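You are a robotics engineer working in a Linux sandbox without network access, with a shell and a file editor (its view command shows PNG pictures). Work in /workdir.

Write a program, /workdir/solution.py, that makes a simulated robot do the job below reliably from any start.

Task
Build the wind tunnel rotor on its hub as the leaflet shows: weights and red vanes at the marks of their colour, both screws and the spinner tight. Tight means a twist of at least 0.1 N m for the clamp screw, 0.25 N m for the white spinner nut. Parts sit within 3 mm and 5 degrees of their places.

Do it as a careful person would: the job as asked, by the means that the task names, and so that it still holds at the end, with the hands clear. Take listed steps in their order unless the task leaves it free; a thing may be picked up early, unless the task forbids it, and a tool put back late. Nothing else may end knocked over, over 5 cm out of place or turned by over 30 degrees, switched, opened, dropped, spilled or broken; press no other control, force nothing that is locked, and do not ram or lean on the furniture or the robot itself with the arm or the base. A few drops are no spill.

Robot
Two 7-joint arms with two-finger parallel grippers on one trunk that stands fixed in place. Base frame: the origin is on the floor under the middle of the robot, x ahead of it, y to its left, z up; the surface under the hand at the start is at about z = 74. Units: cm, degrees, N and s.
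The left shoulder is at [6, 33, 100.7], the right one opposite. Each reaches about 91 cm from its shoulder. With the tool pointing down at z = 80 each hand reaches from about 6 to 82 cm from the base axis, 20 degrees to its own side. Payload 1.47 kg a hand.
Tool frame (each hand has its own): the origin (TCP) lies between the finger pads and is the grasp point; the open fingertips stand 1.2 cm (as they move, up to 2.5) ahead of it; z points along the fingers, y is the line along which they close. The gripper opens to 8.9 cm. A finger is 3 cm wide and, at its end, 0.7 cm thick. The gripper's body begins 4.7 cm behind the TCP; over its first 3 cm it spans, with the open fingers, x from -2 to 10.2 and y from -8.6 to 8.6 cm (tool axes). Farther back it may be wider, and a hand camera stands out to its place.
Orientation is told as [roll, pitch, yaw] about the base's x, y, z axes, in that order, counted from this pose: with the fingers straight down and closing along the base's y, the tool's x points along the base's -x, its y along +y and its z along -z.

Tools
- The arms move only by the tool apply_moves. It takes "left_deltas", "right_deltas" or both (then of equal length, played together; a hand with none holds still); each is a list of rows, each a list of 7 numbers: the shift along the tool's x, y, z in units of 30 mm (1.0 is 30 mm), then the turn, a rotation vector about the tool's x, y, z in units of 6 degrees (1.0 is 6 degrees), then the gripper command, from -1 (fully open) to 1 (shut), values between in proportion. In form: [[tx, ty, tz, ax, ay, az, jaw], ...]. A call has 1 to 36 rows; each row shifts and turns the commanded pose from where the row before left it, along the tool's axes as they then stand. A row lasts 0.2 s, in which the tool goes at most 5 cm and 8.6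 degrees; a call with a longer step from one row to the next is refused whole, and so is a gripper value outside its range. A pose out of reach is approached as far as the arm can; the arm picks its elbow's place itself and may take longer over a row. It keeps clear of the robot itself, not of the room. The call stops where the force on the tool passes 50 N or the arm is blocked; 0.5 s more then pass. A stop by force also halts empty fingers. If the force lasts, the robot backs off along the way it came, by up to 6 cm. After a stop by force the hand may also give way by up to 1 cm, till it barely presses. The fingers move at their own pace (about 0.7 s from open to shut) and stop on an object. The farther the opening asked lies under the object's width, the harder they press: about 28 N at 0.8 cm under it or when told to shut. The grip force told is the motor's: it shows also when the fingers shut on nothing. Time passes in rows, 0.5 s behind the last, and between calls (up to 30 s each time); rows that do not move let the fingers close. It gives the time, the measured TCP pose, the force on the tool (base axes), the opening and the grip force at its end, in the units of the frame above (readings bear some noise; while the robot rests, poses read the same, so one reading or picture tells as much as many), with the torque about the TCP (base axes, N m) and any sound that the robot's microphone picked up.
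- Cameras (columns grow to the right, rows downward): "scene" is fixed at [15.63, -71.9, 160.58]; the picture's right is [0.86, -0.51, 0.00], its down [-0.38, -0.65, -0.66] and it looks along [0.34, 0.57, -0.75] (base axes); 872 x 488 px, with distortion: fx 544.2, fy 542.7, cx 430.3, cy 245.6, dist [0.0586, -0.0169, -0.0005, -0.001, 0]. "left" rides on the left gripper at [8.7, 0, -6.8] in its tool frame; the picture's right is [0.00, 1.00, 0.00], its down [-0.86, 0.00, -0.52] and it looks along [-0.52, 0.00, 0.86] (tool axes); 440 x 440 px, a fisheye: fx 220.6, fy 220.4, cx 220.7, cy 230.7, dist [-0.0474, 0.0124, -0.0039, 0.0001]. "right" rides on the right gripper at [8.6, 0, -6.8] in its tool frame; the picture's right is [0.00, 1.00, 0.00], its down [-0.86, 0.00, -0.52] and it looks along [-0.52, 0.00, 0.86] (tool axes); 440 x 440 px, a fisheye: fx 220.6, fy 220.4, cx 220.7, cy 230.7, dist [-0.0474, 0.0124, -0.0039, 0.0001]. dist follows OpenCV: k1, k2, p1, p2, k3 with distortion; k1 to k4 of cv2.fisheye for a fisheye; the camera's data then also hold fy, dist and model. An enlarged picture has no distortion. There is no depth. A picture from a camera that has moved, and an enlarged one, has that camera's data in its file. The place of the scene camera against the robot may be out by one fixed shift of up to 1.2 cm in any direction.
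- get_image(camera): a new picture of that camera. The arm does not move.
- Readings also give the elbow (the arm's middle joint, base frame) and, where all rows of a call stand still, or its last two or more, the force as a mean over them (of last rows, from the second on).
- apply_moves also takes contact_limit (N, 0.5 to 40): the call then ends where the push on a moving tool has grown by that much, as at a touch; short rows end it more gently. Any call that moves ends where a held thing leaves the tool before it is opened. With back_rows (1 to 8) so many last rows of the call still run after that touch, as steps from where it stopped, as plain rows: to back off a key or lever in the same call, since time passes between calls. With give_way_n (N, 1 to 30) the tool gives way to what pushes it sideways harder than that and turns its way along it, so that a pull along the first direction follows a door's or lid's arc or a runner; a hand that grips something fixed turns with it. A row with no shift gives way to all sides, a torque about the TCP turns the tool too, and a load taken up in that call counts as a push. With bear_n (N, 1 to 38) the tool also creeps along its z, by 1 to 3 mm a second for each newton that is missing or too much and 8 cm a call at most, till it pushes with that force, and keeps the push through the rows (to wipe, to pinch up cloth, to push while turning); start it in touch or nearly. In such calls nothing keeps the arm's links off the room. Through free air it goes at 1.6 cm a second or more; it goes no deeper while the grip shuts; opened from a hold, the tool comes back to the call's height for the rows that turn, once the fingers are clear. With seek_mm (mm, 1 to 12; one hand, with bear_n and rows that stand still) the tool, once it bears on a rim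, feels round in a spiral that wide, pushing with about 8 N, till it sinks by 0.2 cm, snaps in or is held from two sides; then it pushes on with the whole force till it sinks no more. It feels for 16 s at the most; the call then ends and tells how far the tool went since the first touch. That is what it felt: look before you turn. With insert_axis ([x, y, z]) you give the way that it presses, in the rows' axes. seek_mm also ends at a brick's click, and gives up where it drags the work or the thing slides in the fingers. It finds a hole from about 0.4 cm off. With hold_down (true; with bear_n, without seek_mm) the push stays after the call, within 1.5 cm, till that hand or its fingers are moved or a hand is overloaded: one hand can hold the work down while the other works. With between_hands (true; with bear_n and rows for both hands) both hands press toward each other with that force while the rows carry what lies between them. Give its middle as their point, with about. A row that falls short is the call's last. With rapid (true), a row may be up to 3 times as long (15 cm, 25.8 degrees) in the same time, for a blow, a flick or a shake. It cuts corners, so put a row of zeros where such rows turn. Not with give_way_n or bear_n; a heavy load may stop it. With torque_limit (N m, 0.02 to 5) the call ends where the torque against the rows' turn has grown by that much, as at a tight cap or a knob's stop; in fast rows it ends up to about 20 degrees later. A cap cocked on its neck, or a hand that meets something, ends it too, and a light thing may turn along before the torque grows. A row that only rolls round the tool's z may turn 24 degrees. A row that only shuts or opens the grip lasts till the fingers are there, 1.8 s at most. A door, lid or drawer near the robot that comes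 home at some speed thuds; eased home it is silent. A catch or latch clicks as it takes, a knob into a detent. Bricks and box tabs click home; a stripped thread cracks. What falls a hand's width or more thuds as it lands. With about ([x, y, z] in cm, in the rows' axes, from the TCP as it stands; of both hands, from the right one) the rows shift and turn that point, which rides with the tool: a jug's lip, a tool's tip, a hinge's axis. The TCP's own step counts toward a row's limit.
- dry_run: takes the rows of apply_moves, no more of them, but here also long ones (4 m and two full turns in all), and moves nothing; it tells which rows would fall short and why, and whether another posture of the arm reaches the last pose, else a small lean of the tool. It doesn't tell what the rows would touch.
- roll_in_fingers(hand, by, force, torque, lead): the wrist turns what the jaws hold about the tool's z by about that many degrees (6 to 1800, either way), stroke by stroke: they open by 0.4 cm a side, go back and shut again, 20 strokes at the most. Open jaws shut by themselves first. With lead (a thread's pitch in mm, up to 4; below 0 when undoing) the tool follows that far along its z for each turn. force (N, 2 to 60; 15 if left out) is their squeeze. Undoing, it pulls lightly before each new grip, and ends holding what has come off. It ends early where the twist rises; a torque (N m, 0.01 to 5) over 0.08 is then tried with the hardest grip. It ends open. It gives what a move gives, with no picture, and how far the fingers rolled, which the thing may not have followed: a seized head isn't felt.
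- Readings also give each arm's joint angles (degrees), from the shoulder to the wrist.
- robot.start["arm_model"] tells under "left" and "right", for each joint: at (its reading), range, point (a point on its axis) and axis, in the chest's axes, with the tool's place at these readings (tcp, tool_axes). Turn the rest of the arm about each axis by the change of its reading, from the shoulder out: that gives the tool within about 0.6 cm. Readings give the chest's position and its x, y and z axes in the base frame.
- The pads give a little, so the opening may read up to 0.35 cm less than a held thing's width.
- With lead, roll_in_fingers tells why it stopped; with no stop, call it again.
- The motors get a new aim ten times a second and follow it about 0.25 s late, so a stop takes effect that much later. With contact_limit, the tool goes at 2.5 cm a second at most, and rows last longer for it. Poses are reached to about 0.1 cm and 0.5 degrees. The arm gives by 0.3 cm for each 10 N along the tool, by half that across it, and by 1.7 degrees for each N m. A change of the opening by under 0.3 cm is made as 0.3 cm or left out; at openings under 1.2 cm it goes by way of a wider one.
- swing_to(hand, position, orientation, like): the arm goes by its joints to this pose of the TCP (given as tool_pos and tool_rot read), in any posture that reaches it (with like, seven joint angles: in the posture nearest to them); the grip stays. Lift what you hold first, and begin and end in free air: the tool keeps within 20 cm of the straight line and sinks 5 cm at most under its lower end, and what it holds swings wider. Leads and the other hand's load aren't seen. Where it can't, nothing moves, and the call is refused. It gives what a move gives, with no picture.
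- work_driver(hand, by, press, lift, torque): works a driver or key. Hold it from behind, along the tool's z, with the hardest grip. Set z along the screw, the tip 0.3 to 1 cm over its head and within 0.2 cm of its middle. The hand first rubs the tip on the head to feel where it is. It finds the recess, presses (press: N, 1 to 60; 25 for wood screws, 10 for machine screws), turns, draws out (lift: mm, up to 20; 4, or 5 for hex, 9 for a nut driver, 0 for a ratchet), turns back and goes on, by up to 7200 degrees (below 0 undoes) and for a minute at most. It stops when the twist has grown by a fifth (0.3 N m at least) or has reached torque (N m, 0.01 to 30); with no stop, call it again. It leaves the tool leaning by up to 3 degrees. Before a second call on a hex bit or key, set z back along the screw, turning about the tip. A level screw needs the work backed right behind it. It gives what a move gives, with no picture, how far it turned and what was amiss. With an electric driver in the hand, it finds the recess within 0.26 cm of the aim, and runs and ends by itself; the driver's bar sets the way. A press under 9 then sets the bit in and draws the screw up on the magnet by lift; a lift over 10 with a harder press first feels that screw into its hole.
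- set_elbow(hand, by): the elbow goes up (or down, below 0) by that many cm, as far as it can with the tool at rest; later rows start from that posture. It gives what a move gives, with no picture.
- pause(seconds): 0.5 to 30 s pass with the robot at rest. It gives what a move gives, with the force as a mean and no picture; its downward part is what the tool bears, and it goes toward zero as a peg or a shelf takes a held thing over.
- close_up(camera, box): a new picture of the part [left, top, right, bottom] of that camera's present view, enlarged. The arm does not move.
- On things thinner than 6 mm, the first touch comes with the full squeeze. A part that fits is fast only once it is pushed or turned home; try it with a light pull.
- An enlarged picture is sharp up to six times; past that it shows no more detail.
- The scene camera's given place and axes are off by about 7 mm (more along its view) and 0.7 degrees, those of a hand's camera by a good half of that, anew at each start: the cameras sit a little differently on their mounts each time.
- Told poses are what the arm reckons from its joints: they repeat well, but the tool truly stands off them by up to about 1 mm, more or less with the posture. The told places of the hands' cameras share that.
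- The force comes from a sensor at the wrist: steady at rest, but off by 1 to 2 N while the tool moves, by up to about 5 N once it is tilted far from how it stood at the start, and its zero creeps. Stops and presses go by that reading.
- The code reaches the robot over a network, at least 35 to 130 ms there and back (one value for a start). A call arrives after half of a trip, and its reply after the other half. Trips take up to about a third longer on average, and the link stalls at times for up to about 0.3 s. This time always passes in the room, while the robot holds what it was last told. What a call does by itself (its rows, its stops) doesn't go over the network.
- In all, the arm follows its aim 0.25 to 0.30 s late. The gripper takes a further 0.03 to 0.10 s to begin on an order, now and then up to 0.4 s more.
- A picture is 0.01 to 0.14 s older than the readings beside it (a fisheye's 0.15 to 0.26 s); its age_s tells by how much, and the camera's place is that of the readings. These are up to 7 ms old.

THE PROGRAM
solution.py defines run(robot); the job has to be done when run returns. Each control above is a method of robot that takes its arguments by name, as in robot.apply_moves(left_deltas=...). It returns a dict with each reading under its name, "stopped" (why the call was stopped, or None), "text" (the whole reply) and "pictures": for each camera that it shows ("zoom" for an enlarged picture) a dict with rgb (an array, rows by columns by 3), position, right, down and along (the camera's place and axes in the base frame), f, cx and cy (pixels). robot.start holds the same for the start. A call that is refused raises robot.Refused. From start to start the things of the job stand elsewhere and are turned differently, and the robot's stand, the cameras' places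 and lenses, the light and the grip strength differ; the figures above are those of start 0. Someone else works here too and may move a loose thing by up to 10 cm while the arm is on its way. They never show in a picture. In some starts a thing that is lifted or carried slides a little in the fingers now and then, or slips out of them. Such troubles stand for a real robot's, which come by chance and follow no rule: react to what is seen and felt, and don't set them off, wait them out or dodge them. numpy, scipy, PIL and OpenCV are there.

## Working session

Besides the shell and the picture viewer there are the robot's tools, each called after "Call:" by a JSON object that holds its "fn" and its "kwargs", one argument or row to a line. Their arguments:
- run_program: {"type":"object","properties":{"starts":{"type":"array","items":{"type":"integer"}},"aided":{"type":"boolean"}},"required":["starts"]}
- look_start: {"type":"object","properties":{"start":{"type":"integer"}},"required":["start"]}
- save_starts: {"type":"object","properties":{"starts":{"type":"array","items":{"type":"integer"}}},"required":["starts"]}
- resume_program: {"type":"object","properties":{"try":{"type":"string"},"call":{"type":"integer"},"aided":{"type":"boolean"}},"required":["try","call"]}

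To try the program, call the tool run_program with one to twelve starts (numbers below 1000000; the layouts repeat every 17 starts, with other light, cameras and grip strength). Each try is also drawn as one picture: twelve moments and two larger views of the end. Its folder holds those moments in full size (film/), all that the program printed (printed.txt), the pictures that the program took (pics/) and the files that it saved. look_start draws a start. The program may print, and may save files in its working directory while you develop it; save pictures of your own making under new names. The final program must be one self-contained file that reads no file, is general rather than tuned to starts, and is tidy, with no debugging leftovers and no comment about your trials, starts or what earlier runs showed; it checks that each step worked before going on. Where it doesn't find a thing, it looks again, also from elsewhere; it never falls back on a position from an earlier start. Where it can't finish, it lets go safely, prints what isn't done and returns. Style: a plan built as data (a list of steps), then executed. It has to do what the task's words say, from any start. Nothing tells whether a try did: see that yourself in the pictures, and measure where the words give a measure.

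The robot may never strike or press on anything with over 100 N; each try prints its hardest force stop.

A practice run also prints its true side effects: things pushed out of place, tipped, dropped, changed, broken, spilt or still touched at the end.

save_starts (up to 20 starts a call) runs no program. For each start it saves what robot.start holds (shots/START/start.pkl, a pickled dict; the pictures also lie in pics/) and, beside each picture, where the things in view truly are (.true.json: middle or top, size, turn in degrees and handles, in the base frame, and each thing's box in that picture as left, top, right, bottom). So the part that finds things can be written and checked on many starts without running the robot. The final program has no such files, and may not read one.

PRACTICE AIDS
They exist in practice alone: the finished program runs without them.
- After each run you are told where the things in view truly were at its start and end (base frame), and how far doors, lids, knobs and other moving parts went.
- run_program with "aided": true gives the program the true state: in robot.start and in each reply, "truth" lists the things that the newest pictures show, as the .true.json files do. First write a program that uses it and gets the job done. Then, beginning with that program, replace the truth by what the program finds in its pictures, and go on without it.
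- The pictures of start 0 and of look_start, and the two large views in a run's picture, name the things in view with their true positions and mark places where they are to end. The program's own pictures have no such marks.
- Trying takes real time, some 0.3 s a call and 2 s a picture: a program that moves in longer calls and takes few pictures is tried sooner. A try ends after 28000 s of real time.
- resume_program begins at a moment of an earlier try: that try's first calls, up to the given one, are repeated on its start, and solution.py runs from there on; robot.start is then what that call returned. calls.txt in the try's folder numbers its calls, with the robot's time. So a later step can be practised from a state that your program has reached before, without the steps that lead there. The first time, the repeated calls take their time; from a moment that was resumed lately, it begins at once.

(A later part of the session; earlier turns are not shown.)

View /workdir/runs/001_start0/film.png

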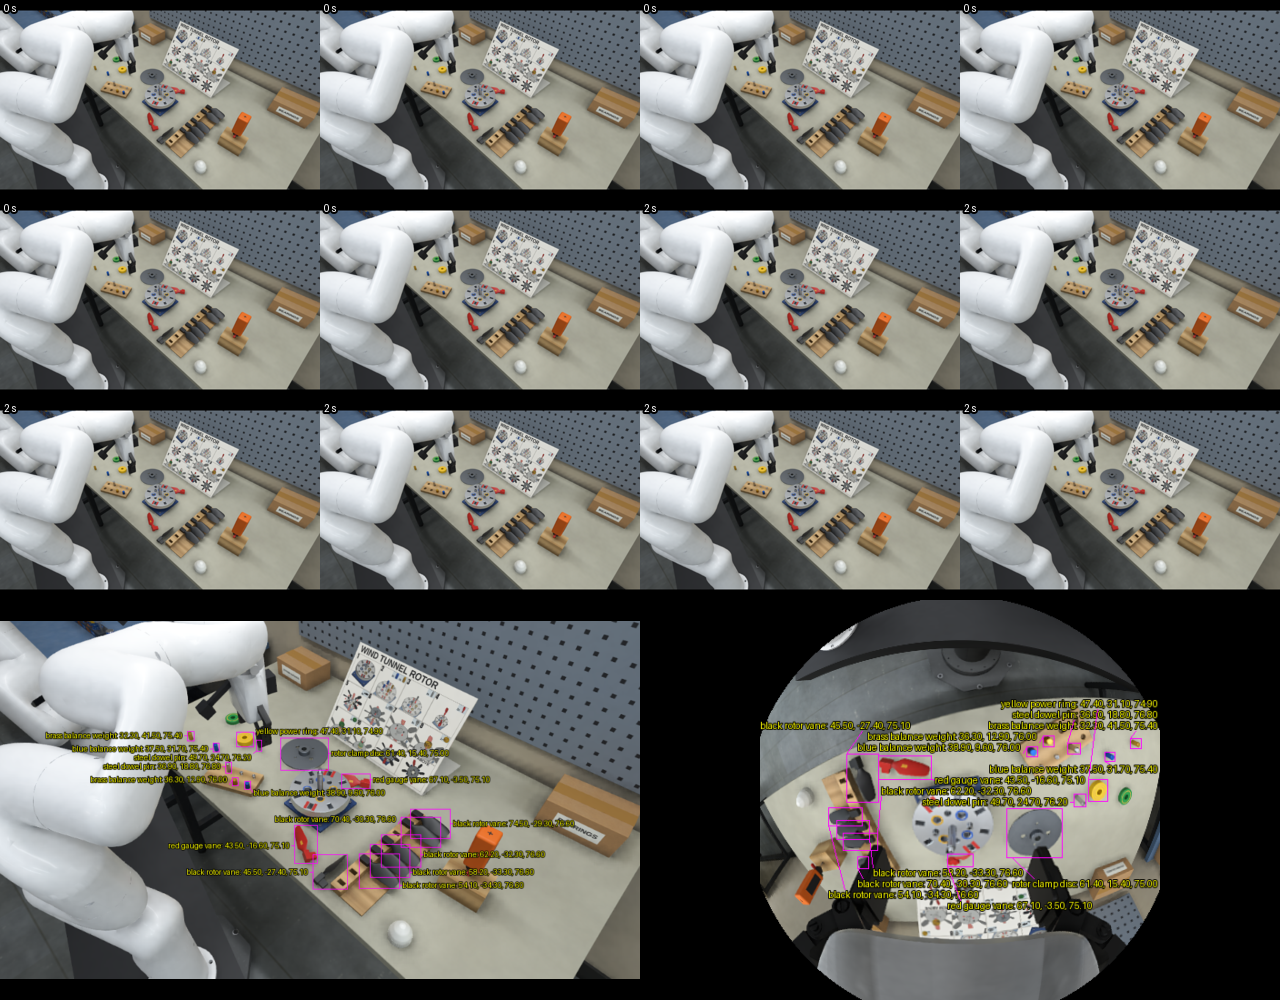

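View /workdir/runs/001_start0/pics/001_zoom.png

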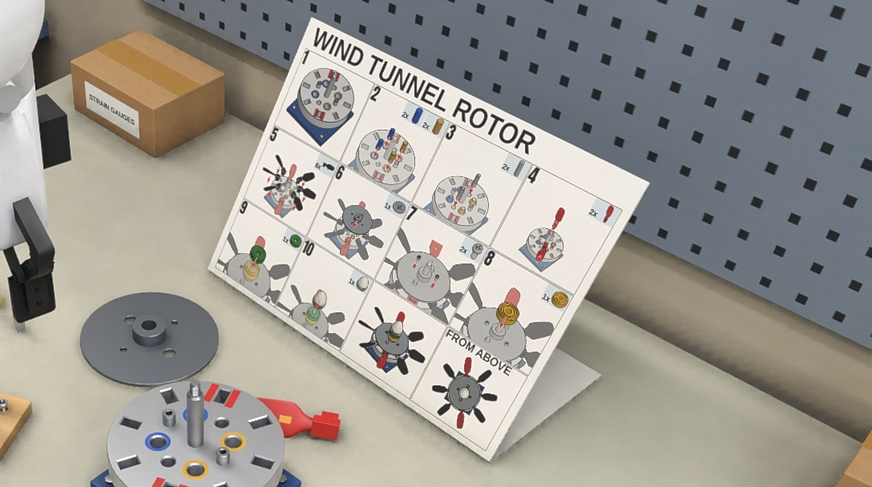

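View /workdir/runs/001_start0/pics/002_zoom.png

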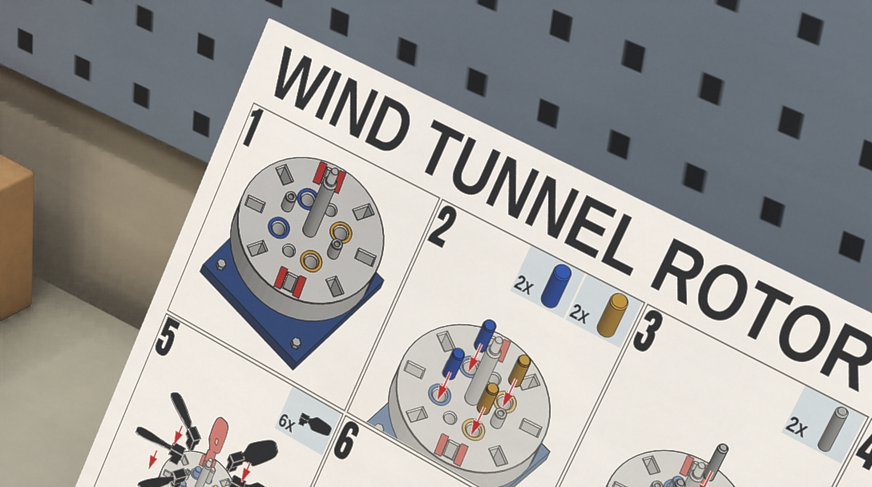

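View /workdir/runs/001_start0/pics/003_zoom.png

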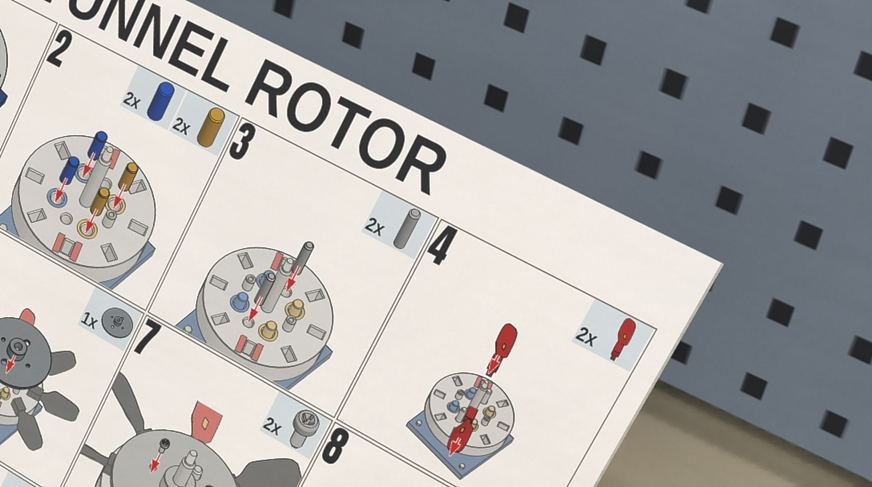

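View /workdir/runs/001_start0/pics/004_zoom.png

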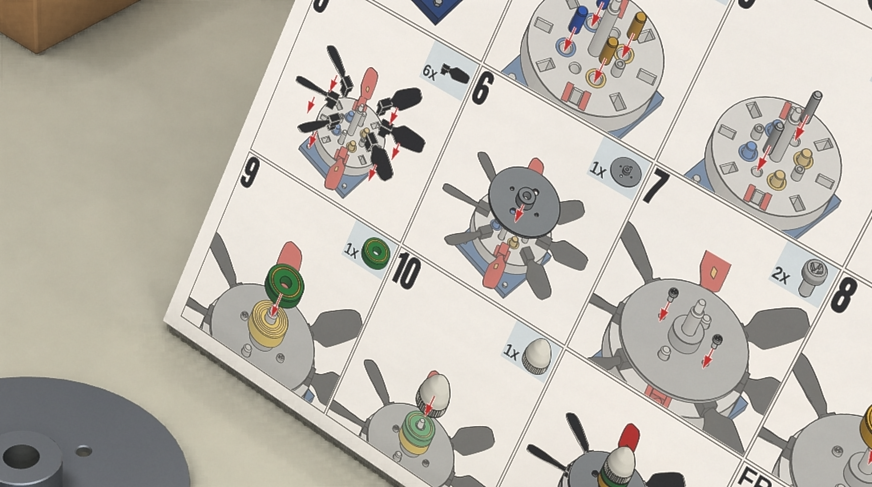

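View /workdir/runs/001_start0/pics/005_zoom.png

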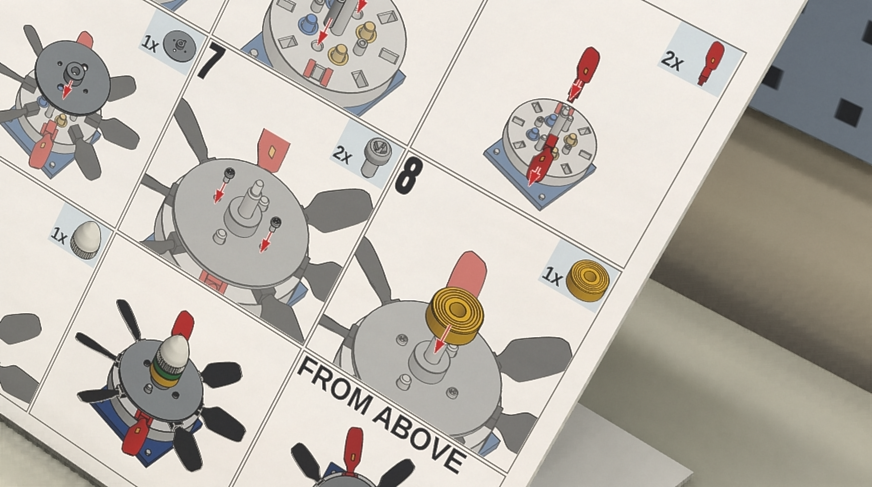

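View /workdir/runs/001_start0/pics/006_zoom.png

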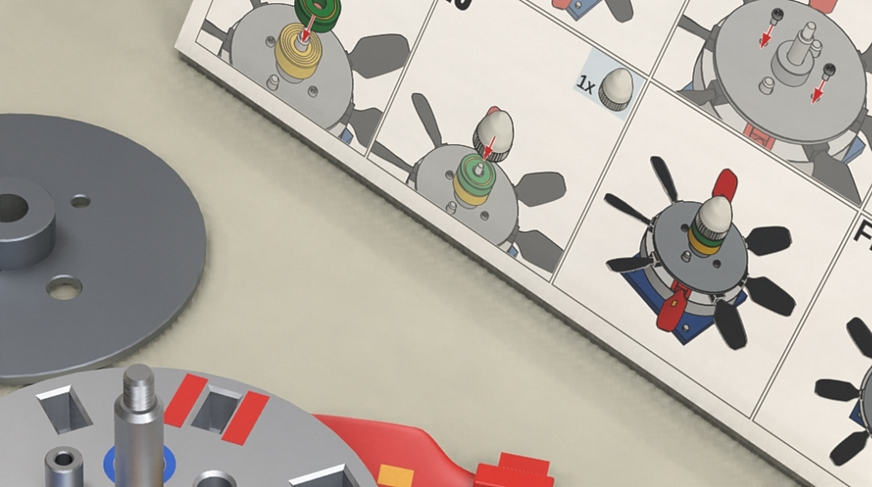

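View /workdir/runs/001_start0/pics/007_zoom.png

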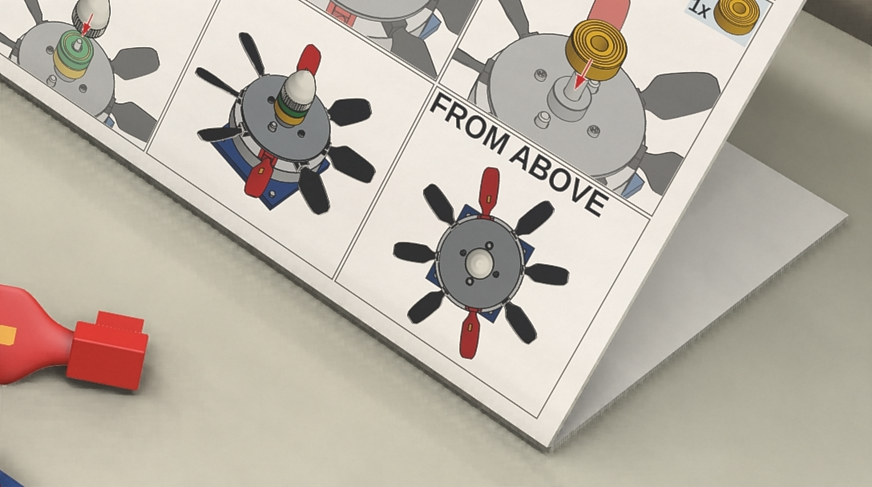

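View /workdir/runs/001_start0/pics/008_zoom.png

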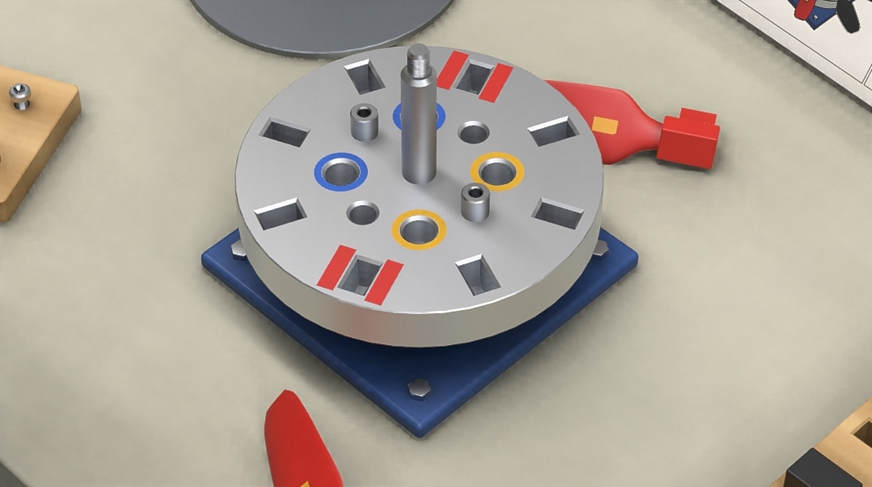

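View /workdir/runs/001_start0/pics/009_zoom.png

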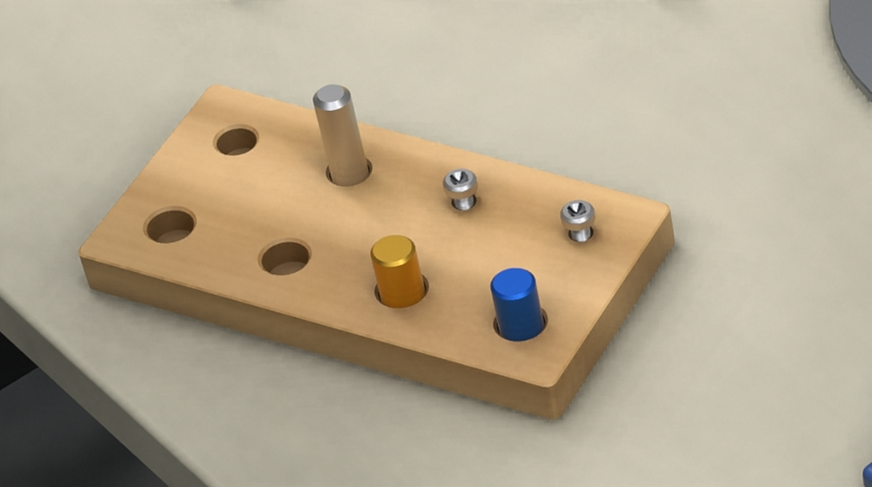

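View /workdir/runs/001_start0/pics/010_zoom.png

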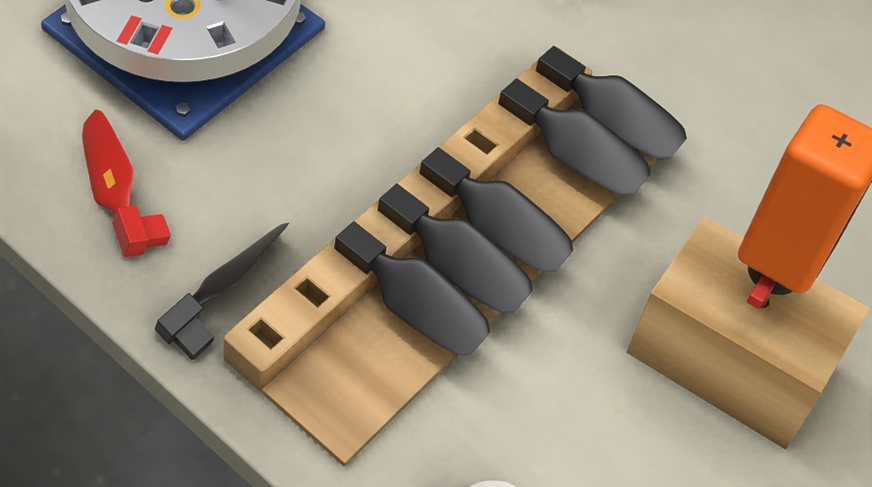

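View /workdir/runs/001_start0/pics/011_zoom.png

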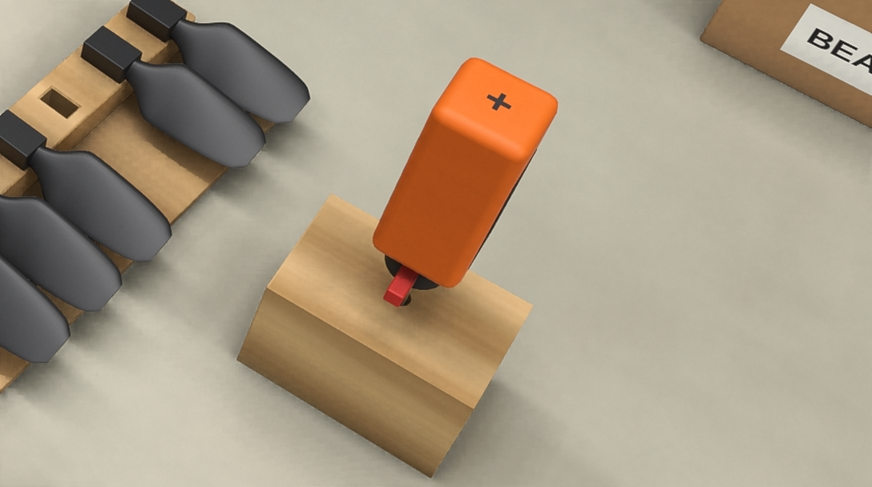

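View /workdir/runs/001_start0/pics/012_zoom.png

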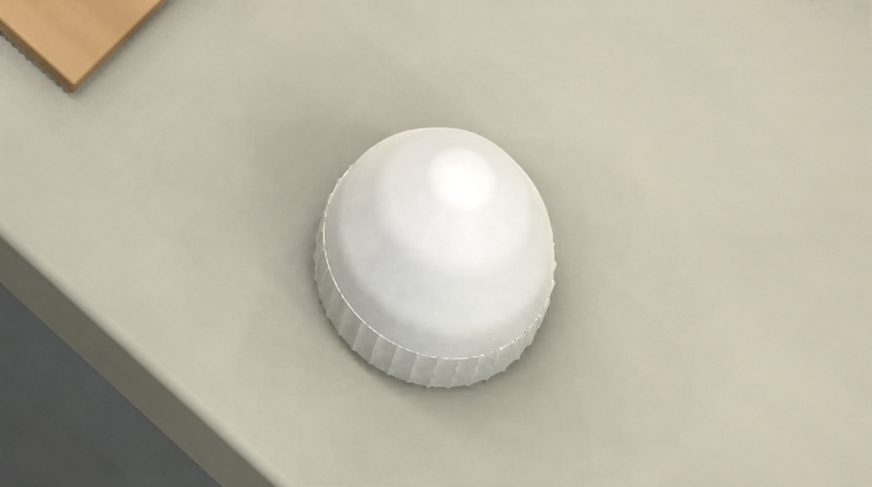

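View /workdir/runs/001_start0/pics/013_zoom.png

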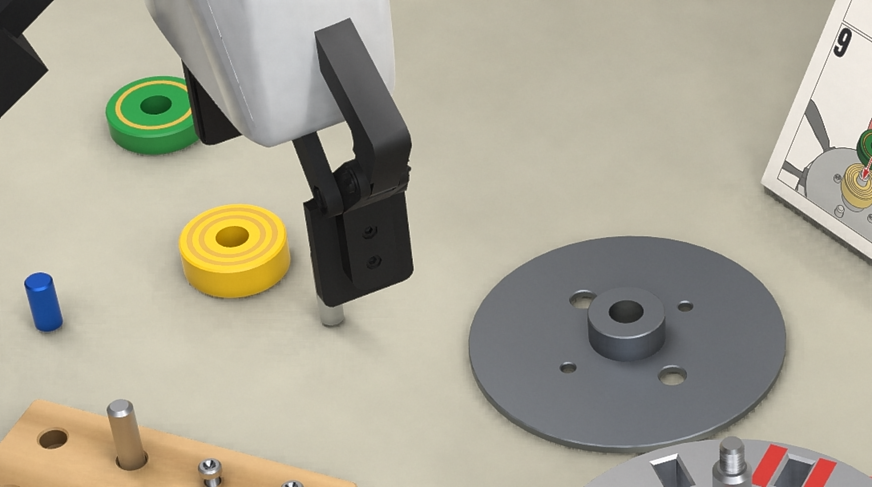

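View /workdir/runs/001_start0/pics/014_zoom.png

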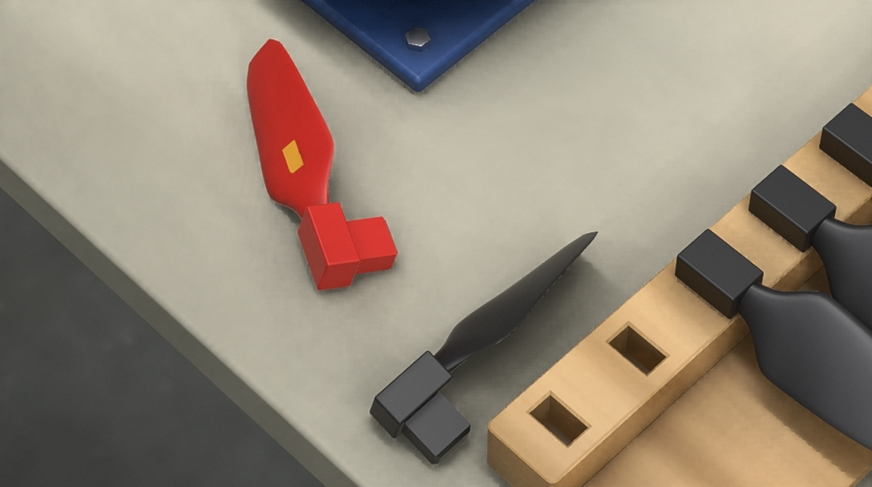

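```bash
cd /workdir; mkdir -p v; ls shots/1/pics; python3 -c "
import cv2,numpy as np
ims=[cv2.imread(f'shots/{i}/pics/000_scene.png') for i in range(17)]
for k in range(3):
    s=ims[1+k*6:7+k*6]
    while len(s)<6: s.append(ims[0])
    s=[x[20:488,130:872] for x in s]
    cv2.imwrite(f'v/m{k}.png',np.vstack([np.hstack(s[i:i+2]) for i in (0,2,4)]))
"
```

```text
000_left.json
000_left.png
000_left.true.json
000_right.json
000_right.png
000_right.true.json
000_scene.json
000_scene.png
000_scene.true.json
```

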